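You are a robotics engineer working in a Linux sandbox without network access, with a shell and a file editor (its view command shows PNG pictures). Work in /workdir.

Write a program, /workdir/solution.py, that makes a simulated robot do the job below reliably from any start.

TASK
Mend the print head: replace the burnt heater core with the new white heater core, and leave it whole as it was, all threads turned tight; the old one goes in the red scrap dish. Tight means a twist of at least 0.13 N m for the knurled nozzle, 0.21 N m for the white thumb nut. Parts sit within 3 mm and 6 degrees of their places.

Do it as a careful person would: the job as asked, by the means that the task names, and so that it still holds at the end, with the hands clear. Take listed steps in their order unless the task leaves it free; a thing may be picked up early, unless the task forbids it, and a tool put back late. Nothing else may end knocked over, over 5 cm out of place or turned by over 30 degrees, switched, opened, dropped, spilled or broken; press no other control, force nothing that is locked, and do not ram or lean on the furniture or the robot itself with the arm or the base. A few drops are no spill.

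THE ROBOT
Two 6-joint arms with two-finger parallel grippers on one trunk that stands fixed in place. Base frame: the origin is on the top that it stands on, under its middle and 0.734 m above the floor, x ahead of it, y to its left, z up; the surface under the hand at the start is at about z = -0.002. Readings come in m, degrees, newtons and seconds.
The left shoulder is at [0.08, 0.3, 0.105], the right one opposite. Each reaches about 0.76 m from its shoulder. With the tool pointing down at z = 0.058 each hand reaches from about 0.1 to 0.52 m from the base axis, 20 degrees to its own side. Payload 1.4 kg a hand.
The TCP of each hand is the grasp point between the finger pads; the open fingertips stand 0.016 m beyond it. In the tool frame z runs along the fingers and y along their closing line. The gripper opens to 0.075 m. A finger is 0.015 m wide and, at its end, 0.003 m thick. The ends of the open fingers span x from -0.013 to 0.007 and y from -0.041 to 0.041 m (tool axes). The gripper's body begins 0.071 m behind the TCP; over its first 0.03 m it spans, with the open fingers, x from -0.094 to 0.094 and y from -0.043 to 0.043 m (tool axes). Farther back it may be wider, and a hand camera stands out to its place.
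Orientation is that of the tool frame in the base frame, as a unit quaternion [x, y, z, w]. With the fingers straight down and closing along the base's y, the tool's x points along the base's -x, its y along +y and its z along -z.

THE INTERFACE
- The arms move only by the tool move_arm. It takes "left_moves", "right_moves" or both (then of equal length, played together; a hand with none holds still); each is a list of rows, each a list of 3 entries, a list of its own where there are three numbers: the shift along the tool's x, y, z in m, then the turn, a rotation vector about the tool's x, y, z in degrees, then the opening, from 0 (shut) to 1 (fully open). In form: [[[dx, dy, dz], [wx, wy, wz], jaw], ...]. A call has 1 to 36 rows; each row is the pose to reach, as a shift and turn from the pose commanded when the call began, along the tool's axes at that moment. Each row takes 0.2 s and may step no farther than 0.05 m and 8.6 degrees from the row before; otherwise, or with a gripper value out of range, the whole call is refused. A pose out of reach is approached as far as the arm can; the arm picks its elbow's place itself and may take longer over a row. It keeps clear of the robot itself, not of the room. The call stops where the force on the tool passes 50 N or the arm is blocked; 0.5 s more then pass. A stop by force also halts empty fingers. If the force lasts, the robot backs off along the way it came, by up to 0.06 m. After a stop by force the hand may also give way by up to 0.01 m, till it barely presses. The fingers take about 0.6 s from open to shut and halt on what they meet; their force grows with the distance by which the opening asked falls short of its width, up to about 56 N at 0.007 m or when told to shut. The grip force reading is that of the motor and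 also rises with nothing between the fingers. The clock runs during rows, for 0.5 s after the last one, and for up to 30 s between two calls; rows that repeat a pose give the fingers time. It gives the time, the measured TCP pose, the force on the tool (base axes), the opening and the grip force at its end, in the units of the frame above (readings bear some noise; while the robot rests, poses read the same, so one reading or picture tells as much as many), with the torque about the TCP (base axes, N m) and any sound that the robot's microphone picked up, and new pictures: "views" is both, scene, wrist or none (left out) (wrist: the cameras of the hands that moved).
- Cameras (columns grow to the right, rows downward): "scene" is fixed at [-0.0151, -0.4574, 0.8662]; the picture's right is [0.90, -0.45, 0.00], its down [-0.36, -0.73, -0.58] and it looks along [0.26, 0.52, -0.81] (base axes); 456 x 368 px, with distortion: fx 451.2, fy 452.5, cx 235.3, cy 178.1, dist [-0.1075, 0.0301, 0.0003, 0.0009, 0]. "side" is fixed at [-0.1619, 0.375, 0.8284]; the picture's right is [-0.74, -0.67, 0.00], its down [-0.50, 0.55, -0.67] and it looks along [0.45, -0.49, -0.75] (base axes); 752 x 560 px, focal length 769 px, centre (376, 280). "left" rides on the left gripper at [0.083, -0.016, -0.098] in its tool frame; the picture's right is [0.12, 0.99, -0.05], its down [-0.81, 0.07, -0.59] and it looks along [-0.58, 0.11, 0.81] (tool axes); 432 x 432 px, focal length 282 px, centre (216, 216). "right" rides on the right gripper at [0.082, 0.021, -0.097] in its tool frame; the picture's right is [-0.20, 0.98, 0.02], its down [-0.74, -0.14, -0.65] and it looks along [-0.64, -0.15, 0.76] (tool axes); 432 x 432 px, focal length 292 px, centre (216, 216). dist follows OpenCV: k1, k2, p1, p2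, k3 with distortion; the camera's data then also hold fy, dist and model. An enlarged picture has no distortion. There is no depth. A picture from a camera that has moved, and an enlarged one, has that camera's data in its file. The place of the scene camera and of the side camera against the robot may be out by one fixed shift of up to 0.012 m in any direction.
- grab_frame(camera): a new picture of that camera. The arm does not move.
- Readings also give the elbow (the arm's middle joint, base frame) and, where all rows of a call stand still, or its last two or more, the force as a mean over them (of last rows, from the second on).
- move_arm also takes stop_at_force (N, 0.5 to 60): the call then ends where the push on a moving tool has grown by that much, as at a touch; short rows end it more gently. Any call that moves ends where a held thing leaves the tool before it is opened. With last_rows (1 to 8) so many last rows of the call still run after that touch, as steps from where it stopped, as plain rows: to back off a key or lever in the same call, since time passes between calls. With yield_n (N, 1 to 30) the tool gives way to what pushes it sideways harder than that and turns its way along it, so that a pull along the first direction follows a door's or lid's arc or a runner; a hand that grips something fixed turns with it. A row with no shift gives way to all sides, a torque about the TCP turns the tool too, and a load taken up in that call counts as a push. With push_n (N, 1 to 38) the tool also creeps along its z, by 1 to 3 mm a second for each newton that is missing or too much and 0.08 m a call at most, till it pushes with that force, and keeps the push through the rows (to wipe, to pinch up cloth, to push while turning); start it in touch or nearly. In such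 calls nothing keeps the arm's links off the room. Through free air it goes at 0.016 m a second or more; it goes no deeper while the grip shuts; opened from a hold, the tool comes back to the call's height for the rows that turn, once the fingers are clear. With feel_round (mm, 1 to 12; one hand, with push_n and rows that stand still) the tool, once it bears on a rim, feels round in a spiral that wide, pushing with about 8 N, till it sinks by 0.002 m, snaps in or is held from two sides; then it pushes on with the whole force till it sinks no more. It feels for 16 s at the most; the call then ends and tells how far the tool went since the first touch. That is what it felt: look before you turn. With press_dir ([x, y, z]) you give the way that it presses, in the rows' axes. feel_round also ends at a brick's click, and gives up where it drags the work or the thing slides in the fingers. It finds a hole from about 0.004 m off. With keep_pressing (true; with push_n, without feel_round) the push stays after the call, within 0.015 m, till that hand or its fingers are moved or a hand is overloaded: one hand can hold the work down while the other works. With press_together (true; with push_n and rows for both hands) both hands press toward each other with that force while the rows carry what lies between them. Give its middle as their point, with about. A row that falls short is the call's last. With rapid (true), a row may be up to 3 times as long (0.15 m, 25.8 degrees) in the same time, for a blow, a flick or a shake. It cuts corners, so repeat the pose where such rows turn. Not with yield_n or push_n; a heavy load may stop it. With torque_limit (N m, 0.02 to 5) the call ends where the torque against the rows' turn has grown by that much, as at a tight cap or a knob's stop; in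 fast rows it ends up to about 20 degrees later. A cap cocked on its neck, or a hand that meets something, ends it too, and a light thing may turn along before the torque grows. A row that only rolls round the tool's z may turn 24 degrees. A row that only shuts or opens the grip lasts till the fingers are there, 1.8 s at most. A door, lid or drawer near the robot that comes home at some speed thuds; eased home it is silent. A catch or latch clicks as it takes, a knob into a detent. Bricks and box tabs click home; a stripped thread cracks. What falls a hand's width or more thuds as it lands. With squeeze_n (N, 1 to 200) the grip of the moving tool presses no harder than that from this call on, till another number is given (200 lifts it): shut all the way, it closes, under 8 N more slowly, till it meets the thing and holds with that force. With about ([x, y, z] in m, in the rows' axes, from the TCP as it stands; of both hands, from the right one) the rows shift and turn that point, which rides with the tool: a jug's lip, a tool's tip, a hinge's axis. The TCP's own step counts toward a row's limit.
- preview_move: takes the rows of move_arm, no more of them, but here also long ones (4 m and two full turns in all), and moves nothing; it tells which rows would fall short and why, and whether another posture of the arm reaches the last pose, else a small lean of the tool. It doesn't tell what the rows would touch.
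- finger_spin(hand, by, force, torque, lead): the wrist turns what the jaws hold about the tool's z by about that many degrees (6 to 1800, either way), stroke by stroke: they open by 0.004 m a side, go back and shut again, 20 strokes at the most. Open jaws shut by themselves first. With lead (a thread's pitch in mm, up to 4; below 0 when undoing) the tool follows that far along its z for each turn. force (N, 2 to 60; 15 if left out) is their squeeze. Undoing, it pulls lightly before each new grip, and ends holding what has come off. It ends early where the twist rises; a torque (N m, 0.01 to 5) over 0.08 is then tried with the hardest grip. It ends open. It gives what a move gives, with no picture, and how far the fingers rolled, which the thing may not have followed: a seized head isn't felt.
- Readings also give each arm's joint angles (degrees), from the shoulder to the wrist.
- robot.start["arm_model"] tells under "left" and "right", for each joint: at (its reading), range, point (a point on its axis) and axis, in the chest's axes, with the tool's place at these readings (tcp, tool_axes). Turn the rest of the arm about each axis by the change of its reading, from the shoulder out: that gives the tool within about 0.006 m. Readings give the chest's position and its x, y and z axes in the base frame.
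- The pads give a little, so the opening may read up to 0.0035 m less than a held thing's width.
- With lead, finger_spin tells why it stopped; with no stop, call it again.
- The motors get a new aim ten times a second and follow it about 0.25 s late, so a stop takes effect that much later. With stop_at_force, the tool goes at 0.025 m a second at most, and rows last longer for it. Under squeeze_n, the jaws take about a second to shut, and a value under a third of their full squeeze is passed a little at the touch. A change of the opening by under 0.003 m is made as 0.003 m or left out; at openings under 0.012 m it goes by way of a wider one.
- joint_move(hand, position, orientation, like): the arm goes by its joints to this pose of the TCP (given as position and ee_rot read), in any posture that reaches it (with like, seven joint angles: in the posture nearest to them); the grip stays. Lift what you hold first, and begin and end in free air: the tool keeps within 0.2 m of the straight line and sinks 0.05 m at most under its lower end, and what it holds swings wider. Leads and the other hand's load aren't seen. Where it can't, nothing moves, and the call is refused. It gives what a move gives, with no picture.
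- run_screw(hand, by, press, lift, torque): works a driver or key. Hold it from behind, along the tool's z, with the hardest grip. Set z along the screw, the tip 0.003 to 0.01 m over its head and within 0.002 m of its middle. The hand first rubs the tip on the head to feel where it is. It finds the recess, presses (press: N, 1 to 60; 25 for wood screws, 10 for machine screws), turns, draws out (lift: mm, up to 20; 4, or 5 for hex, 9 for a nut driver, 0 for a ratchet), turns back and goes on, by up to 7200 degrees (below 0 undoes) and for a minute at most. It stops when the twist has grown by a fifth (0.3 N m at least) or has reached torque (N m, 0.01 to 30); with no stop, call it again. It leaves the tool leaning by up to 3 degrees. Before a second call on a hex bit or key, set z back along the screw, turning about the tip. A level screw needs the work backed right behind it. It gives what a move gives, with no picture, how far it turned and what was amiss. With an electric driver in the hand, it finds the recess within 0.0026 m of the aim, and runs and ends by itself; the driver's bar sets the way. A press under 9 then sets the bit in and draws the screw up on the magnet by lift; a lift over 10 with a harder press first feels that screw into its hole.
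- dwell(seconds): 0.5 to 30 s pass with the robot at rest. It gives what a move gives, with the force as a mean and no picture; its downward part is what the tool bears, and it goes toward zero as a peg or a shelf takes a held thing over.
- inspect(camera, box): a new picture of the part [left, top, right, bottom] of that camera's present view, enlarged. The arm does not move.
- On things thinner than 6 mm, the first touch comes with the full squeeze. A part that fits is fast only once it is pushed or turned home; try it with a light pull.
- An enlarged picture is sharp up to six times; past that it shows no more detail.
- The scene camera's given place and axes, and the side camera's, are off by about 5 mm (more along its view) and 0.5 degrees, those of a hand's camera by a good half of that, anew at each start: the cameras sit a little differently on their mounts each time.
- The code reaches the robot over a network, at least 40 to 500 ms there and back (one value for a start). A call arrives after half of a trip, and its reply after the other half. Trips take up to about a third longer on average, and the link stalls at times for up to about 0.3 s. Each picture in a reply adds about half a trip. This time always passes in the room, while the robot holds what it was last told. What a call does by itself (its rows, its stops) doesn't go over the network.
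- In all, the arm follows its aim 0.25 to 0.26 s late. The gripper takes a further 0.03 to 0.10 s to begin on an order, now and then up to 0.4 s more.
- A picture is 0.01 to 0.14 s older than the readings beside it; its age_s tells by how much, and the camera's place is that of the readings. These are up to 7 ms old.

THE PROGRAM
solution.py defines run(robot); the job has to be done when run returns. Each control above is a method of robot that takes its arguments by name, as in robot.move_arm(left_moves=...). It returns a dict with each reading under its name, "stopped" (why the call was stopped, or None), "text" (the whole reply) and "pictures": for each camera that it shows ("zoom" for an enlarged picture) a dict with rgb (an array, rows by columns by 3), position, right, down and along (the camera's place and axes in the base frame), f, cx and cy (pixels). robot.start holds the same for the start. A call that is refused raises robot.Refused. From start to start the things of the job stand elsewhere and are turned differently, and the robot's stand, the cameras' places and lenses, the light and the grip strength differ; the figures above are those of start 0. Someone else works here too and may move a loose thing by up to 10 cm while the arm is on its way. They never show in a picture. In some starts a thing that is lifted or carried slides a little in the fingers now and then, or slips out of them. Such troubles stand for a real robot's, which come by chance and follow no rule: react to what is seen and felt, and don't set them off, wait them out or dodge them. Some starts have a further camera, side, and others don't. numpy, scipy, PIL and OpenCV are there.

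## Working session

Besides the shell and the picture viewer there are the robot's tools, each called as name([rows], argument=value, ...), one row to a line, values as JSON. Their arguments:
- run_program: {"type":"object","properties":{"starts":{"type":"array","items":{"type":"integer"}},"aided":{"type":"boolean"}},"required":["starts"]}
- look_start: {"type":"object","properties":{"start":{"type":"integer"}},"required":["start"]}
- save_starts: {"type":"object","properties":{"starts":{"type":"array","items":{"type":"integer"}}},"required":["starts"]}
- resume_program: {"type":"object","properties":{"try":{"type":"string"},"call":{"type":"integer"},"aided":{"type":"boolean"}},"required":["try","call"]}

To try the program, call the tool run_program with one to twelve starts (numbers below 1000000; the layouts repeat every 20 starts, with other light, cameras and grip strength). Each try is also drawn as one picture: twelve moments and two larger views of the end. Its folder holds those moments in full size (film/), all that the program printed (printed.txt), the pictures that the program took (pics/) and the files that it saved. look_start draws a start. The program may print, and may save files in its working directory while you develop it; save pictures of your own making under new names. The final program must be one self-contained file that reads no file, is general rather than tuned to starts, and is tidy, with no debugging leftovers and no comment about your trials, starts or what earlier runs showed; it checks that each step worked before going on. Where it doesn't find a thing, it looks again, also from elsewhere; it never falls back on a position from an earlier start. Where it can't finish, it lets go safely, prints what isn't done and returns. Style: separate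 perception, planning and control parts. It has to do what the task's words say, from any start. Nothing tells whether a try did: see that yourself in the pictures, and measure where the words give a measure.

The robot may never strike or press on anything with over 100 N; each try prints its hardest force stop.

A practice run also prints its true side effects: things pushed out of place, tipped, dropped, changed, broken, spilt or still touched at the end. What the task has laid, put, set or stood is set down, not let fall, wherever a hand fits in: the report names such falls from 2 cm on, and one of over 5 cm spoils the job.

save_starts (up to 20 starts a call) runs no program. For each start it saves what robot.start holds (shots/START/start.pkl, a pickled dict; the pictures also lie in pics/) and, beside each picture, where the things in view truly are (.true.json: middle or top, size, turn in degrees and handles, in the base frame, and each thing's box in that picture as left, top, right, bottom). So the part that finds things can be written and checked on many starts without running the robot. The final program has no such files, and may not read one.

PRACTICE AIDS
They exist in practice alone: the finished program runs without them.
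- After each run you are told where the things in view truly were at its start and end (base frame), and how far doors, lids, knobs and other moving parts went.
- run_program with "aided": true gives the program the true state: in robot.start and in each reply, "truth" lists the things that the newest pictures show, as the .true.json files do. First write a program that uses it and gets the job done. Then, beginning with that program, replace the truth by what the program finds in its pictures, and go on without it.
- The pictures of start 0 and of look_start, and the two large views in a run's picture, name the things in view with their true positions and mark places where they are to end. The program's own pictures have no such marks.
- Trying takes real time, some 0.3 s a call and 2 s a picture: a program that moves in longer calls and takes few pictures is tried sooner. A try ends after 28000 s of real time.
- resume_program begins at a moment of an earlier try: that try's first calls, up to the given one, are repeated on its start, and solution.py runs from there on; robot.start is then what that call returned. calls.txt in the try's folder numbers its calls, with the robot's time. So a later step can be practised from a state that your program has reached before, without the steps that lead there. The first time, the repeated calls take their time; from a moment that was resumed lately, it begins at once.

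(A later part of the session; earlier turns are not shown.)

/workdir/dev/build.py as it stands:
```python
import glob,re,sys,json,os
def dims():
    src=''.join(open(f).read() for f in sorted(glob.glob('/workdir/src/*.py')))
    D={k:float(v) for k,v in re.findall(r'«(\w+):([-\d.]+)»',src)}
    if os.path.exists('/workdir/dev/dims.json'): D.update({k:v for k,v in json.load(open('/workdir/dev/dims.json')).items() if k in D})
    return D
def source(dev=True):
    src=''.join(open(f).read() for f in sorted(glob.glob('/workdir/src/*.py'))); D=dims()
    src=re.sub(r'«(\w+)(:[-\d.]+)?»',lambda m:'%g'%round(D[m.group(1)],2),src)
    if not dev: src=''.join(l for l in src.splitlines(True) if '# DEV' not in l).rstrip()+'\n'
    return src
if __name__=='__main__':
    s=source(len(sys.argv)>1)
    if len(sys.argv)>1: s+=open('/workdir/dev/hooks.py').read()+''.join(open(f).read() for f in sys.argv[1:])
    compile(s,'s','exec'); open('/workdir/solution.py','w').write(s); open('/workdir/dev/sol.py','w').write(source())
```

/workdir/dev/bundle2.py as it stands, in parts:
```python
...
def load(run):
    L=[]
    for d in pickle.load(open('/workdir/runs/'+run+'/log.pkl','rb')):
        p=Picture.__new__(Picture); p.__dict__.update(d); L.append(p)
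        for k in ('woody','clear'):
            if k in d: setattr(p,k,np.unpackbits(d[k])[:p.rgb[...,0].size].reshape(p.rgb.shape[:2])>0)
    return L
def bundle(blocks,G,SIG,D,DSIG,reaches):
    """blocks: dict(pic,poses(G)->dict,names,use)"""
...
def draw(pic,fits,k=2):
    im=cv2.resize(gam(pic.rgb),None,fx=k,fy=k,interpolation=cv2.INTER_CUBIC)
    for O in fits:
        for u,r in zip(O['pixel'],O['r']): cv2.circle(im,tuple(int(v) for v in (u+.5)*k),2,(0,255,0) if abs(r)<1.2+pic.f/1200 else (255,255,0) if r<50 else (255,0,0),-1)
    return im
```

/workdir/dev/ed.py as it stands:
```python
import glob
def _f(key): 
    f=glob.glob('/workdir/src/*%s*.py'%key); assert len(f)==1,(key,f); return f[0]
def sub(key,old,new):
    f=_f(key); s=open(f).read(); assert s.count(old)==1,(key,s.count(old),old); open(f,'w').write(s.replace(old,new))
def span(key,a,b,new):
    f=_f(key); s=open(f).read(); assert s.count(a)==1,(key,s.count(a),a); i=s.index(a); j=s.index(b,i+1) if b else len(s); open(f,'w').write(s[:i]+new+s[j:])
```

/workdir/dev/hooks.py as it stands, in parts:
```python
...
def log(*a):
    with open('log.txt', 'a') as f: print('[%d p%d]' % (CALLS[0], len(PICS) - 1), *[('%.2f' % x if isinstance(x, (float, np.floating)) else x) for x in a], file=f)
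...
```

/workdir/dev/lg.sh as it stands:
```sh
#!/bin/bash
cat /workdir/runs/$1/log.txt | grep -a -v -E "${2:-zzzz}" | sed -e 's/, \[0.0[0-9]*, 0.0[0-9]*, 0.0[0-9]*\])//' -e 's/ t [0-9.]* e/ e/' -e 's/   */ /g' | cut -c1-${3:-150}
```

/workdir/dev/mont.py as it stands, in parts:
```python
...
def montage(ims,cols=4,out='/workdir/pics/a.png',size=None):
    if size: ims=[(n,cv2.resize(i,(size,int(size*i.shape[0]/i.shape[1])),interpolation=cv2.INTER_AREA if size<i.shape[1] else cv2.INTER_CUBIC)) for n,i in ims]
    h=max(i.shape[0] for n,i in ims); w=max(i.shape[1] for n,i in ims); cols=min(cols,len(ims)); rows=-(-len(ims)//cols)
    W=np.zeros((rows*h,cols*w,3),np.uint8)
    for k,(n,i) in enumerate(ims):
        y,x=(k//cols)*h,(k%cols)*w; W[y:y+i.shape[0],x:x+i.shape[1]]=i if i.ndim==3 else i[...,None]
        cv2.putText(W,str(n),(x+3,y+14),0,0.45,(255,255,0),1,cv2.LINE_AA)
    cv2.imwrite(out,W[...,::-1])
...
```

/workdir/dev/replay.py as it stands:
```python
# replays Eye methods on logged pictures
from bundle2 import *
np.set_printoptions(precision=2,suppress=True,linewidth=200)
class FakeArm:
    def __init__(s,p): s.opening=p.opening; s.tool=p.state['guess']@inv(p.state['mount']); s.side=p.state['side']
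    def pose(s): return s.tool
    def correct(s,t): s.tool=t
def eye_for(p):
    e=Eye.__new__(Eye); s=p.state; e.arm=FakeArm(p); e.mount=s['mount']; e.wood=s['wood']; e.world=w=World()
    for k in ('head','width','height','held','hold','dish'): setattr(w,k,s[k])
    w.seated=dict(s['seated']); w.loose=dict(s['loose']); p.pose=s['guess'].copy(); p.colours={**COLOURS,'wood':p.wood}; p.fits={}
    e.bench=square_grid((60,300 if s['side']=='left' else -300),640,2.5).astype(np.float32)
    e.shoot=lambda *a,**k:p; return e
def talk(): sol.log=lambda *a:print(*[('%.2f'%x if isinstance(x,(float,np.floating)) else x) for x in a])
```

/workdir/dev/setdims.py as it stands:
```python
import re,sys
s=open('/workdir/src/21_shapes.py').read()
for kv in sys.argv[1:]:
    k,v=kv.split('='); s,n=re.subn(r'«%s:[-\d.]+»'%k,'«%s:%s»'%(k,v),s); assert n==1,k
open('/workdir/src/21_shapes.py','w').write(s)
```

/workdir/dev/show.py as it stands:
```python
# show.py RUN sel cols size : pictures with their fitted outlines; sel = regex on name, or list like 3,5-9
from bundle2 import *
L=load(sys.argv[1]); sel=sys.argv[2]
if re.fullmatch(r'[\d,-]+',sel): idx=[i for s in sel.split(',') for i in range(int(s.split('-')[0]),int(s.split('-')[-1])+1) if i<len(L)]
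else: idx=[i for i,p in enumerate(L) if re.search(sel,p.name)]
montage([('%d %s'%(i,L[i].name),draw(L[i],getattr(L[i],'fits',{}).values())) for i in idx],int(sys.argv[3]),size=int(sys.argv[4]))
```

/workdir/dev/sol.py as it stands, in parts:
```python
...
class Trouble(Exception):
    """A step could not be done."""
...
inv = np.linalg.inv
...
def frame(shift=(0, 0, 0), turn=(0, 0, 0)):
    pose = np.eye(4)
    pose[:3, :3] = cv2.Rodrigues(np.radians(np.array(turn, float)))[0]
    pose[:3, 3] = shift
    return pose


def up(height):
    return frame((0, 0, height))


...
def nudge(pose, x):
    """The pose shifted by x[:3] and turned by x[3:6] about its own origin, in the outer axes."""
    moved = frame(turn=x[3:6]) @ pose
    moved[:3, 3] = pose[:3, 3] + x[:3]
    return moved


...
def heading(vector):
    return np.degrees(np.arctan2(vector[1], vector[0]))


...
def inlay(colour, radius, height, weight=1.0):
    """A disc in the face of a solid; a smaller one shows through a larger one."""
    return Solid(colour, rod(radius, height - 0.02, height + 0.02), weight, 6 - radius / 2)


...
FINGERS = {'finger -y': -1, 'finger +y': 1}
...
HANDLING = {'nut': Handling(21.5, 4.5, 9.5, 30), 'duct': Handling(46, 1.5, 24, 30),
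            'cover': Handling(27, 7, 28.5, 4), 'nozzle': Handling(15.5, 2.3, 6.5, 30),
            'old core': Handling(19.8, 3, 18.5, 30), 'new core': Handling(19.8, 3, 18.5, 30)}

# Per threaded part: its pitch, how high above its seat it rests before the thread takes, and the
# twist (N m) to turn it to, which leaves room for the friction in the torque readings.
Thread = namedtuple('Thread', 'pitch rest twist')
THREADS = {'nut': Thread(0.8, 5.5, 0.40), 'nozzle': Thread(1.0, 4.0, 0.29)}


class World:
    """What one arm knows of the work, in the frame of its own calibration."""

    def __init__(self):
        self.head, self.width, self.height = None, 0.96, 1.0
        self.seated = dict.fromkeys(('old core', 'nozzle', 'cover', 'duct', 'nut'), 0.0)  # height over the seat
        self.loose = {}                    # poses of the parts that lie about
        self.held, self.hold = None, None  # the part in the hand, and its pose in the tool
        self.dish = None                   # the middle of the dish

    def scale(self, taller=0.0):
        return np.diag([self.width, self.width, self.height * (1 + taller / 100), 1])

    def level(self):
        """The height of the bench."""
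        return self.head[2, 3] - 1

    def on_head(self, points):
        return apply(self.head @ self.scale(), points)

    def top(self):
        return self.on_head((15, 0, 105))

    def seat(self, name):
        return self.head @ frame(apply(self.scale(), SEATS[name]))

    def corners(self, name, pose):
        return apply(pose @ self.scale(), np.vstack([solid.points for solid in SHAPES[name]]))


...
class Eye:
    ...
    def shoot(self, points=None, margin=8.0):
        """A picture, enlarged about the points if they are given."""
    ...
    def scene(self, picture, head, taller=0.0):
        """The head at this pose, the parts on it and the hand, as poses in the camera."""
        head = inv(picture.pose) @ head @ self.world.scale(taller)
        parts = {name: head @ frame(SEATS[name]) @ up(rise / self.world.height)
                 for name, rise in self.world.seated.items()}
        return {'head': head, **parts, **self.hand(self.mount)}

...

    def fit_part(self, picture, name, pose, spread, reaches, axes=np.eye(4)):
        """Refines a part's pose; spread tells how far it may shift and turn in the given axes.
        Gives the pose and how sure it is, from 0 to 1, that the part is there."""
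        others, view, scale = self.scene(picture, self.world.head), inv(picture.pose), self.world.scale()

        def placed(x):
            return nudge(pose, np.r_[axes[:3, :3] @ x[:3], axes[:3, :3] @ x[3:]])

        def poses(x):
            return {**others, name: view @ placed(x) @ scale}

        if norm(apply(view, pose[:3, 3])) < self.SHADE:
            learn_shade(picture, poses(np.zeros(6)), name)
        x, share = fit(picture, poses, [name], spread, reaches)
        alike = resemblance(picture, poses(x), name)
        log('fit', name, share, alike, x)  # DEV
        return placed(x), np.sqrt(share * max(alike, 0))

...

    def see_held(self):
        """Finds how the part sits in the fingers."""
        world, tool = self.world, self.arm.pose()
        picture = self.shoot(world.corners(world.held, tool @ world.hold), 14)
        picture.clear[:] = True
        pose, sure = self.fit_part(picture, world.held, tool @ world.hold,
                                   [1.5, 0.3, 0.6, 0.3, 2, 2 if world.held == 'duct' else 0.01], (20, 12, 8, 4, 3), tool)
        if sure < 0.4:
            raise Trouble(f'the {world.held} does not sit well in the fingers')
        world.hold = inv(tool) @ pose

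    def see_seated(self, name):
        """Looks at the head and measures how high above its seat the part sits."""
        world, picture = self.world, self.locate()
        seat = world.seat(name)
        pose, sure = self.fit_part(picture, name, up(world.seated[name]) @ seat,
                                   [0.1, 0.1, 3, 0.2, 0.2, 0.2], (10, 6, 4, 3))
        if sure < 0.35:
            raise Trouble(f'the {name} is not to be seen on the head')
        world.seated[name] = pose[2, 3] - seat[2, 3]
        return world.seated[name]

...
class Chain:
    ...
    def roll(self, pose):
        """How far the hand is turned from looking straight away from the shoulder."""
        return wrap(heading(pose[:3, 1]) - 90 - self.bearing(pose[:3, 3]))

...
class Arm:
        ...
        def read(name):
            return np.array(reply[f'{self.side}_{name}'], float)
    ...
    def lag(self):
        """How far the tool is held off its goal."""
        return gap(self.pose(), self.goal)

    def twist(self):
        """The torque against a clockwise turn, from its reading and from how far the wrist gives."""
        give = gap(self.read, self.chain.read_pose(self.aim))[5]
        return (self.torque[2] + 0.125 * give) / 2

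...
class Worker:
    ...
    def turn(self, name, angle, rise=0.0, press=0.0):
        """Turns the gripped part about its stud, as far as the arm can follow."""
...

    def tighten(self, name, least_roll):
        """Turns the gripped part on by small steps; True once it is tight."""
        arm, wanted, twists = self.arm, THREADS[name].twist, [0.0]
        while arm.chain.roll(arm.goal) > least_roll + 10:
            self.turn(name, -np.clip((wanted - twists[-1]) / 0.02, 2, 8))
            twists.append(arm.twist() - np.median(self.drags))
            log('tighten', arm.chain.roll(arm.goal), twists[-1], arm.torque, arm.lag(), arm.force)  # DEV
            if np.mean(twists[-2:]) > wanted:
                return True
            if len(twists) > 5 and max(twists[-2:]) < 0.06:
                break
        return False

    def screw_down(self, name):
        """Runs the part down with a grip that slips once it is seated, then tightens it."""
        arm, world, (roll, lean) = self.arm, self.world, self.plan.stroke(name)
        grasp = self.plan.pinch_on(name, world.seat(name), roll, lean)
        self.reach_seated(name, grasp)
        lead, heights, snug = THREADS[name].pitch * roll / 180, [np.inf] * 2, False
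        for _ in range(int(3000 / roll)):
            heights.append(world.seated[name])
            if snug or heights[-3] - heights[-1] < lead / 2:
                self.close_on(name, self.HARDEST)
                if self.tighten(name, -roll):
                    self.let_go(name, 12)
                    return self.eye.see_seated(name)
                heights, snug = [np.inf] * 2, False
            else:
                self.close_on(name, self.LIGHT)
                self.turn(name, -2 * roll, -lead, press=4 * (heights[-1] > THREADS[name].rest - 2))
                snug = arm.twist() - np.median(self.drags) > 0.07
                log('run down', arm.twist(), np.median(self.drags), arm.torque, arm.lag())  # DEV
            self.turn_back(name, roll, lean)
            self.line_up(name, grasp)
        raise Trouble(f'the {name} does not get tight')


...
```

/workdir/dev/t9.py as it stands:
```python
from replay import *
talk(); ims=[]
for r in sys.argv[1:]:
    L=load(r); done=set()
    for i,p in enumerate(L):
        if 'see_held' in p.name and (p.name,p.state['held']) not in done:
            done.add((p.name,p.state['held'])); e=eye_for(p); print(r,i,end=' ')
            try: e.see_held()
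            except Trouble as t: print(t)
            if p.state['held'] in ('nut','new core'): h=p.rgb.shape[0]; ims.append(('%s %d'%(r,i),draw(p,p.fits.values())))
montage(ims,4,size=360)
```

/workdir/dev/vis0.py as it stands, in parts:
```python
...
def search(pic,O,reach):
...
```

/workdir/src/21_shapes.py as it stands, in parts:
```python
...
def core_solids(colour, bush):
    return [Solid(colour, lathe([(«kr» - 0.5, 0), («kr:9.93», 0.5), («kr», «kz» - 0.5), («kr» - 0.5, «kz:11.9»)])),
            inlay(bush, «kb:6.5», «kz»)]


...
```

```bash
cd /workdir && dev/lg.sh 026_start12 'head |fit |line up|route' 200; python3 dev/show.py 026_start12 '^main' 5 300
```

```text
[387 p2] grip e [ 1.31 -0.54 -1.5 -0.2 0.16 -0.13] q6 -51 F [ 0.17 -0.06 -0.06] T [-0.02 0.03 0.01] o 12.30 54.00
[402 p3] RES 2.30 0 [28. 25. 33. 24. 16. 20. 23. 22. 24. 20. 32. 29. 24. 20.] 0.23 [ 0.25 -0.64 -0.48 -0.26 0.19 1.87] 12.60
[407 p4] grip e [ 1.31 0.1 -1.38 -0.05 0.37 0.06] q6 -51 F [-0.35 0.27 0.17] T [ 0.06 -0.09 0.04] o 12.30 54.10
[422 p5] RES 0.30 0 [20. 24. 31. 24. 19. 15. 18. 24. 22. 20. 24. 27. 26. 21.] 0.21 [ 1.32 -0.48 -0.45 -0.14 -0.01 1.81] 12.60
[429 p6] grip e [ 1.51 -0.01 -1.2 -0.23 0.1 0.09] q6 -51 F [-0.47 -0.21 0.29] T [ 0.03 -0.09 0.01] o 12.30 54.10
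[444 p7] RES 4.30 0 [20. 21. 27. 33. 23. 19. 17. 21. 24. 22. 23. 27. 27. 25.] 0.23 [ 1.09 -0.78 -0.62 -0.21 0.11 2.09] 12.60
[449 p8] grip e [ 1.42 0.21 -1.23 -0.12 0.11 0.19] q6 -51 F [-0.4 -0.36 0.27] T [0.01 0.02 0. ] o 12.30 54.10
[464 p9] RES 2.30 3 [18. 18. 25. 33. 25. 19. 20. 17. 22. 22. 21. 24. 28. 26.] 0.22 [ 0.94 -0.24 -0.09 -0.12 -0.22 2.4 ] 12.60
[472 p11] grip e [ 0.81 0.08 -1.27 -0.23 0.08 -0.12] q6 -50 F [ 0.76 0.45 -0.16] T [ 0.07 -0.05 0.06] o 12.30 53.80
[487 p12] RES 2.30 -3 [26. 20. 25. 27. 24. 21. 17. 16. 26. 25. 24. 21. 26. 28.] 0.23 [ 1.16 -0.29 -0.61 -0.26 -0.18 2.41] 12.60
[487 p12] real s 804.43 cpu 2.64
```

View /workdir/pics/a.png

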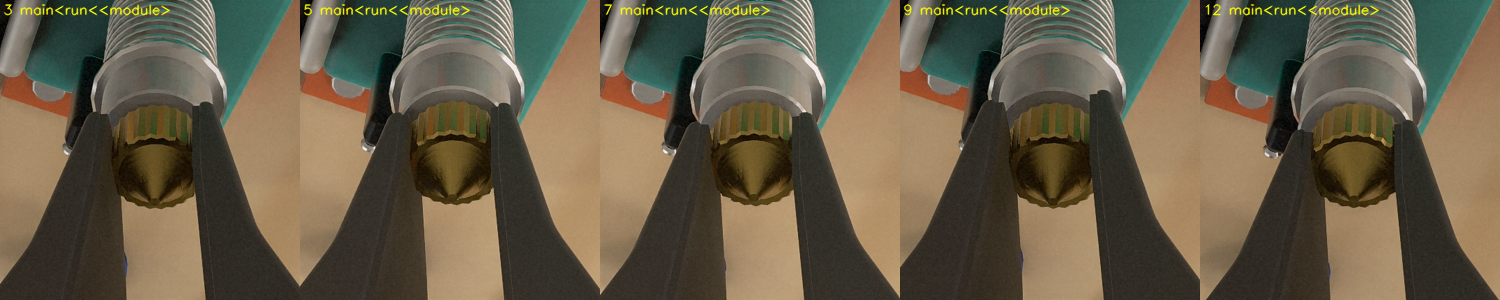

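```bash
cd /workdir/dev; python3 - <<'E'
from replay import *
ims=[]
for r in ('025_start1','025_start12','025_start13','025_start19'):
    L=load(r); p=[p for p in L if 'see_held<put_on' in p.name and p.state['held']=='cover'][-1]; ims.append(('%s %.1f/%.1f'%(r,p.opening,27*p.state['width']),draw(p,p.fits.values())))
montage(ims,4,size=380)
E
cat b1.py; sed -n 40,80p bundle2.py
```

```text
from bundle2 import *
A=load('011_start0'); B=load('013_start0'); C=load('007_start0')
blocks=[];G={};SIG={}
def headblock(pics,parts,key):
    p0=pics[0]; s=p0.state; H=s['head']@np.diag([s['width'],s['width'],s['height'],1]); G[key]=np.zeros(6); SIG[key]=np.array([3]*3+[1.]*3)
    c=frame(apply(H,(15,0,80))); 
    for p in pics:
        def poses(G,p=p):
            h=inv(p0.pose)@nudge(c,G[key])@inv(c)@H
            return {'head':h,**{'seated '+n:h for n in parts},**{sd:inv(s['mount'])@frame((0,sd*p.opening/2,0)) for sd in (-1,1)}}
        blocks.append(dict(pic=p,poses=poses,names=[key],use=['head']+['seated '+n for n in parts]))
headblock(A[6:8],['duct','cover'],'a6')
for i in (15,17,19): headblock(A[i:i+2],['cover'],'a%d'%i)
for i in (27,29,31): headblock(A[i:i+2],['nozzle','old core'],'a%d'%i)
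for i in (8,10,12): headblock(B[i:i+2],['old core'],'b%d'%i)
for i in (21,23,25): headblock(B[i:i+2],[],'b%d'%i)
D=build.dims()
bundle(blocks,G,SIG,D,{k:2 for k in 'hr hd hz ur uz vr vz vx wr wz wy cr cz cf cfz ch zr zz zc zt kr kz kb seat_cover seat_nozzle'.split()},(14,10,8,6,4,3,3))
json.dump(D,open('/tmp/dims.json','w'))
montage([('',draw(blocks[i]['pic'],[blocks[i]['O']])) for i in (1,5,11,13,17,23)],3,size=520)
for n,p,uv in [('burnt',B[11],(350,200)),('burnt top',B[11],(300,270)),('brass',B[7],(220,165)),('cone',B[7],(200,220)),('stud',B[24],(120,130)),('blue',A[26],(210,370)),('white',A[5],(160,230))]: print(n,p.rgb[uv[1]-3:uv[1]+4,uv[0]-3:uv[0]+4].mean((0,1)).round())
            J=list((res(P,o['point']+.01*dX)-r)/.01); idx=list(range(len(dn)))
            for k in b['names']:
                for i,e in enumerate(np.eye(len(G[k]))): J.append((res(b['poses']({**G,k:G[k]+1e-3*e}),o['point'])-r)/1e-3); idx.append(off[k]+i)
            lin.append((r,np.array(J).T,np.array(idx),o['weight']*b.get('w',1))); b['O']=O
        x=np.r_[[D[k]-D0[k] for k in dn],np.concatenate([G[k] for k in SIG])]; sg=np.r_[[DSIG[k] for k in dn],np.concatenate([SIG[k] for k in SIG])]; dx=np.zeros(n)
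        for it in range(5):
            H=np.diag(1/sg**2); gr=x/sg**2; c=reach/3
            for r,J,idx,w in lin:
                W=0.3*w/(1+((r+J@dx[idx])/c)**2)**1.5; H[np.ix_(idx,idx)]+=J.T@(J*W[:,None]); gr[idx]+=J.T@(W*r)
            dx=-np.linalg.solve(H,gr)
        for i,k in enumerate(dn): D[k]+=dx[i]
        for k in SIG: G[k]=G[k]+dx[off[k]:off[k]+len(G[k])]
        for b,(r,J,idx,w) in zip(blocks,lin): b['O']['r']=np.full(len(b['O']['pixel']),99.); b['O']['r'][b['O']['good']]=r+J@dx[idx]
    allr=np.concatenate([b['O']['r'] for b in blocks]); sd=np.sqrt(np.diag(np.linalg.inv(H)))
    print('inl',(abs(allr)<1).mean().round(3),'med',np.median(abs(allr)).round(3)); print(', '.join('%s=%.2f'%(k,D[k])+('' if sd[i]<.15 else '(?)') for i,k in enumerate(dn)))
def draw(pic,fits,k=2):
    im=cv2.resize(gam(pic.rgb),None,fx=k,fy=k,interpolation=cv2.INTER_CUBIC)
    for O in fits:
        for u,r in zip(O['pixel'],O['r']): cv2.circle(im,tuple(int(v) for v in (u+.5)*k),2,(0,255,0) if abs(r)<1.2+pic.f/1200 else (255,255,0) if r<50 else (255,0,0),-1)
    return im
```

View /workdir/pics/a.png

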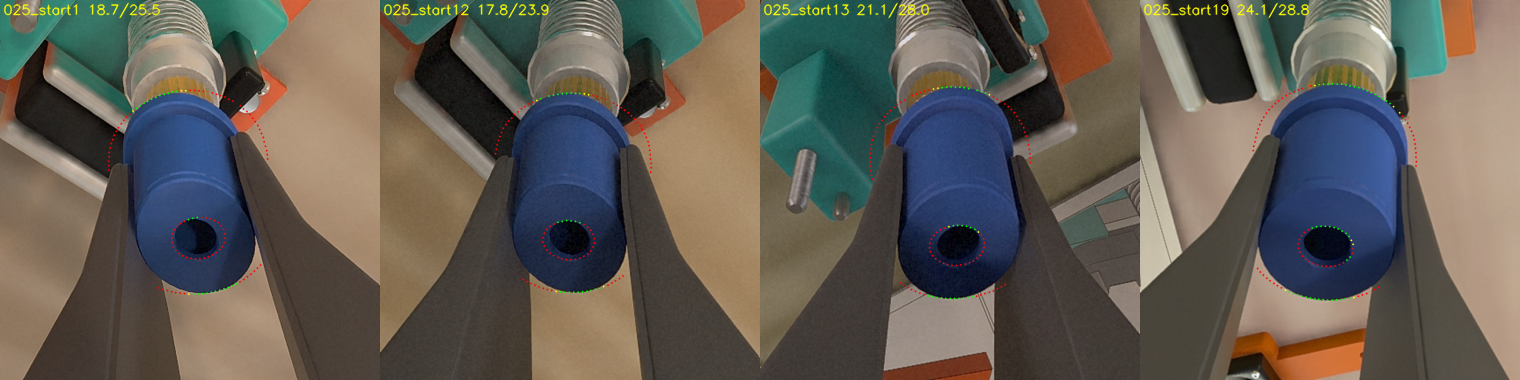

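```bash
cd /workdir/dev && python3 - <<'E'
from ed import *
sub('21_',"inlay(bush, «kb:6.5», «kz»)]","inlay(bush, «kb:6.5», «kz2:11.9»)]")
E
python3 build.py full.py; cat > b2.py <<'E'
from replay import *
blocks=[];G={};SIG={}
for r in ('025_start1','025_start12','025_start13','025_start19'):
    L=load(r); G[r]=np.zeros(1); SIG[r]=np.array([1.]); last={}
    for i,p in enumerate(L):
        s=p.state
        if 'locate' in p.name and s['held'] is None: last[('H',tuple(sorted(s['seated'])))]=i
        elif 'see_held' in p.name and s['held']!='cover': last[('G',s['held'],p.name)]=i
        elif 'see_loose<fetch' in p.name and 'see_loose<fetch' in L[i-1].name and 'see_loose<fetch' not in L[i-2].name: last[('L',list(p.fits)[0][0])]=i
    for key,i in last.items():
        p=L[i]; s=p.state; k='%s_%d'%(r,i); fing={n:inv(s['mount'])@frame((0,sd*p.opening/2,0)) for n,sd in FINGERS.items()}
        S=lambda G,s=s,r=r:np.diag([s['width'],s['width'],s['height']*(1+G[r][0]/100),1])
        if key[0]=='H':
            fresh='new core' in s['seated']
            G[k]=np.zeros(8); SIG[k]=np.array([2]*3+[.7]*3+[.2 if fresh else 1]*2)
            def poses(G,p=p,s=s,k=k,S=S,fing=fing,fresh=fresh):
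                c=s['head']@frame((15,0,80)); h=inv(p.pose)@nudge(c,G[k])@inv(c)@s['head']@S(G)
                return {'head':h,**{'seated '+n:h@up((0 if fresh else v/s['height'])+G[k][6+(n=='nut')] if n in THREADS else 0) for n,v in s['seated'].items()},**fing}
            use=['head']+['seated '+n for n in s['seated']]
        elif key[0]=='G':
            n=key[1]; G[k]=np.zeros(6); SIG[k]=np.array([1.5,.3,1,.3,.5,2 if n=='duct' else .01]); P=p.pose@inv(s['mount'])@s['hold']; P=frame(P[:3,3],(0,0,heading(P[:3,0])))
            def poses(G,p=p,s=s,k=k,S=S,fing=fing,n=n,H=s['mount']@inv(p.pose)@P):
                h=inv(p.pose)@s['head']@S(G)
                return {'head':h,**{'seated '+m:h for m in s['seated']},n:inv(s['mount'])@nudge(H,G[k])@S(G),**fing}
            use=[n]
        else:
            n=key[1]; G[k]=np.zeros(3); SIG[k]=np.array([3,3,1.5]); e=eye_for(p)
            m=[l for l in open('/workdir/runs/%s/log.txt'%r) if ' p%d] fetch'%i in l][0]; P=frame([float(v) for v in m.split('[')[2].split(']')[0].split()])
            if n=='duct': continue
            poses=lambda G,p=p,k=k,S=S,fing=fing,n=n,P=P:{n:inv(p.pose)@frame(G[k])@P@S(G),**fing}; use=[n]
        blocks.append(dict(pic=p,poses=poses,names=[k,r],use=use,key=key,k=k))
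    del L
D=build.dims(); print(len(blocks))
names='nr nz0 nz1 nz2 nh ng nb kr kz kz2 kb zr zz zc zt seat_nut seat_nozzle seat_cover dw da dr dz dri cr cz cf cfz ch'.split(); print({k:D[k] for k in names})
bundle(blocks,G,SIG,D,{k:1.5 for k in names},(10,6,4,3,3))
for b in blocks:
    if b['key'][0]!='H' and b['key'][1] in('nut','new core'): print(b['key'][:2],G[b['k']])
print([G[r] for r in G if len(G[r])==1])
E
time python3 b2.py
```

```text
104
{'nr': 10.75, 'nz0': 4.7, 'nz1': 13.0, 'nz2': 12.3, 'nh': 2.9, 'ng': 5.5, 'nb': 7.0, 'kr': 9.93, 'kz': 11.9, 'kz2': 11.9, 'kb': 6.5, 'zr': 7.88, 'zz': 8.0, 'zc': 6.2, 'zt': 15.5, 'seat_nut': 90.6, 'seat_nozzle': 87.7, 'seat_cover': 75.7, 'dw': 8.5, 'da': 8.9, 'dr': 22.95, 'dz': 10.2, 'dri': 14.4, 'cr': 13.52, 'cz': 24.8, 'cf': 16.0, 'cfz': 3.3, 'ch': 4.75}
inl 0.756 med 0.334
nr=10.69, nz0=4.42(?), nz1=12.85(?), nz2=12.27(?), nh=2.91, ng=5.45, nb=7.00(?), kr=9.98, kz=11.59, kz2=11.32, kb=6.57, zr=7.86, zz=7.98, zc=4.78(?), zt=15.42, seat_nut=90.31(?), seat_nozzle=87.66(?), seat_cover=75.90(?), dw=8.69, da=9.05, dr=23.07, dz=9.66, dri=14.44, cr=13.52, cz=24.55(?), cf=16.00, cfz=3.45(?), ch=4.73
('G', 'nut') [-0.36 -0.1  -0.18 -0.02  0.04  0.  ]
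('L', 'new core') [-0.05  0.01  0.32]
('G', 'new core') [-0.15 -0.18 -0.23 -0.05 -0.12 -0.  ]
('G', 'new core') [-0.51 -0.04  0.33 -0.07  0.51 -0.  ]
('L', 'nut') [ 0.15  0.05 -0.03]
('G', 'nut') [-0.06 -0.22 -0.17 -0.04  0.03  0.  ]
('G', 'nut') [ 0.07 -0.02 -0.1   0.01 -0.01  0.  ]
('G', 'nut') [-0.49  0.11  0.3   0.01  0.01 -0.  ]
('L', 'new core') [-0.06  0.02  0.24]
('G', 'new core') [ 0.29  0.11  0.17 -0.06  0.01 -0.  ]
('G', 'new core') [-0.5  -0.1   0.34 -0.07  0.44 -0.  ]
('L', 'nut') [-0.04  0.03 -0.01]
('G', 'nut') [-0.94  0.14  0.28  0.02  0.09 -0.  ]
('G', 'nut') [-0.08 -0.02  0.16 -0.    0.02  0.  ]
('G', 'nut') [ 0.36  0.03  0.3   0.02 -0.05  0.  ]
('L', 'new core') [-0.12 -0.2   0.52]
('G', 'new core') [ 0.08 -0.07 -0.37 -0.03 -0.04 -0.  ]
('G', 'new core') [ 0.12  0.01 -0.54  0.1   0.54  0.  ]
('L', 'nut') [-0.2   0.19  0.63]
('G', 'nut') [ 0.    0.11 -0.06  0.03  0.01  0.  ]
('G', 'nut') [-0.14  0.05  0.1   0.02 -0.06 -0.  ]
('G', 'nut') [ 0.48  0.04 -0.12  0.01 -0.11  0.  ]
('L', 'new core') [ 0.03 -0.09  0.33]
('G', 'new core') [-1.84  0.03  1.47 -0.03 -0.18 -0.  ]
('G', 'new core') [-0.93  0.09  0.68  0.05  0.39  0.  ]
('L', 'nut') [-0.22 -0.03  0.31]
('G', 'nut') [ 0.34  0.04  0.03  0.01 -0.   -0.  ]
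('G', 'nut') [-0.14  0.01  0.02  0.   -0.03 -0.  ]
[array([0.04]), array([0.54]), array([-0.01]), array([0.37])]
real	0m8.916s
user	0m17.025s
sys	0m0.208s
```

```bash
cd /workdir/dev && python3 setdims.py nr=10.7 nz0=4.5 nz1=12.85 kr=10 kz=11.65 kz2=11.35 kb=6.55 seat_nut=90.3 dw=8.75 da=9 dr=23.05 dz=9.75; python3 - <<'E'
from ed import *
span('25_','# Per threaded part','class World','''# Per threaded part: its pitch, how high above its seat it rests before the thread takes, and the
# least twist (N m) at which it is tight.
Thread = namedtuple('Thread', 'pitch rest twist')
THREADS = {'nut': Thread(0.8, 5.5, 0.21), 'nozzle': Thread(1.0, 3.5, 0.13)}


''')
span('60_','    def tighten','    def screw_down','''    def tighten(self, name, least_roll):
        """Turns the gripped part on by small steps, until the twist is well over what is asked, for
        friction shows in it, or the fingers slip.  True if the part is tight."""
        arm, least = self.arm, THREADS[name].twist
        twists, best, start = [0.0], 0.0, arm.chain.roll(arm.goal)
        while best < least + 0.17 and arm.chain.roll(arm.goal) > max(least_roll + 10, start - 100):
            self.turn(name, -np.clip((least + 0.17 - twists[-1]) / 0.02, 3, 8))
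            twists.append(arm.twist() - np.median(self.drags))
            log('tighten', arm.chain.roll(arm.goal), twists[-1], arm.torque, arm.lag(), arm.force)  # DEV
            best = max(best, np.mean(twists[-2:]))
            if len(twists) > 5 and max(twists[-2:]) < 0.06:
                return False
        return best > least + 0.05

''')
sub('38_','''    def fit_part(self, picture, name, pose, spread, reaches, axes=np.eye(4)):
        """Refines a part's pose; spread tells how far it may shift and turn in the given axes.
        Gives the pose and how sure it is, from 0 to 1, that the part is there."""
        others, view, scale = self.scene(picture, self.world.head), inv(picture.pose), self.world.scale()
''','''    def fit_part(self, picture, name, pose, spread, reaches, axes=np.eye(4), squash=0.0):
        """Refines a part's pose; spread tells how far it may shift and turn in the given axes, squash
        how much it is flattened along their y.  Gives the pose and how sure it is, from 0 to 1, that
        the part is there."""
        others, view, across = self.scene(picture, self.world.head), inv(picture.pose), (inv(pose) @ axes)[:, 1]
        scale = (np.eye(4) - squash * np.outer(across, across)) @ self.world.scale()
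''')
span('38_','    def see_held','    def see_seated','''    def see_held(self):
        """Finds how the part sits in the fingers."""
        world, name, tool = self.world, self.world.held, self.arm.pose()
        picture = self.shoot(world.corners(name, tool @ world.hold), 14)
        picture.clear[:] = True
        squash = max(0.0, 0.98 - self.arm.opening / (HANDLING[name].width * world.width)) * (name == 'cover')
        spread = [1.5, 0.3, 0.8, 0.3, 2, 2 if name == 'duct' else 0.01]
        pose, sure = self.fit_part(picture, name, tool @ world.hold, spread, (20, 12, 8, 4, 3), tool, squash)
        if sure < 0.4:
            raise Trouble(f'the {name} does not sit well in the fingers')
        world.hold = inv(tool) @ pose

''')
E
cd ..; python3 dev/build.py dev/full.py; cd dev; python3 t9.py 025_start1 025_start19 | grep cover
cat > res.py <<'E'
# summary of runs: python3 dev/res.py 027
import sys,glob,re
for d in sorted(glob.glob('/workdir/runs/%s_*'%sys.argv[1]),key=lambda d:int(d.split('start')[1])):
    try: L=open(d+'/log.txt',errors='ignore').read().split('\n')
    except OSError: continue
    tw=[];step=''
    for l in L:
        if 'STEP' in l: step=l.split('STEP')[1]; tw.append([])
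        if '] tighten' in l: tw[-1].append(float(l.split()[4]))
    cal=[l for l in L if '] cal ' in l]; c=re.findall(r'\] ([\d.]+) ([\d.]+) \[',cal[-1]) if cal else ''
    print(d.split('/')[-1],c,'last:',step,'| twist',[(len(t),max(t)) for t in tw if t],'snap' if any('snap' in l for l in L) else 'NO SNAP')
    for l in L:
        if 'TROUBLE' in l or 'Error' in l or ('REPLY' in l and not re.search(r"None \['heard: (pop|snap)'\]",l)): print('    ',l[:170])
E
```

```text
025_start1 50 fit cover 0.87 0.90 [-0.39 -0.22  0.25  0.02  0.06  0.  ]
025_start1 154 fit cover 0.86 0.91 [-0.12 -0.35  0.11  0.13  0.38 -0.  ]
025_start1 156 fit cover 0.88 0.90 [-0.02 -0.29  0.05  0.06  0.31 -0.  ]
025_start19 52 fit cover 0.82 0.87 [-0.76 -0.03  0.23  0.26 -2.68  0.  ]
025_start19 111 fit cover 0.83 0.92 [ 0.25  0.14 -0.03 -0.06  0.05 -0.  ]
025_start19 113 fit cover 0.83 0.86 [ 0.3   0.17 -0.3  -0.05  0.04 -0.  ]
```

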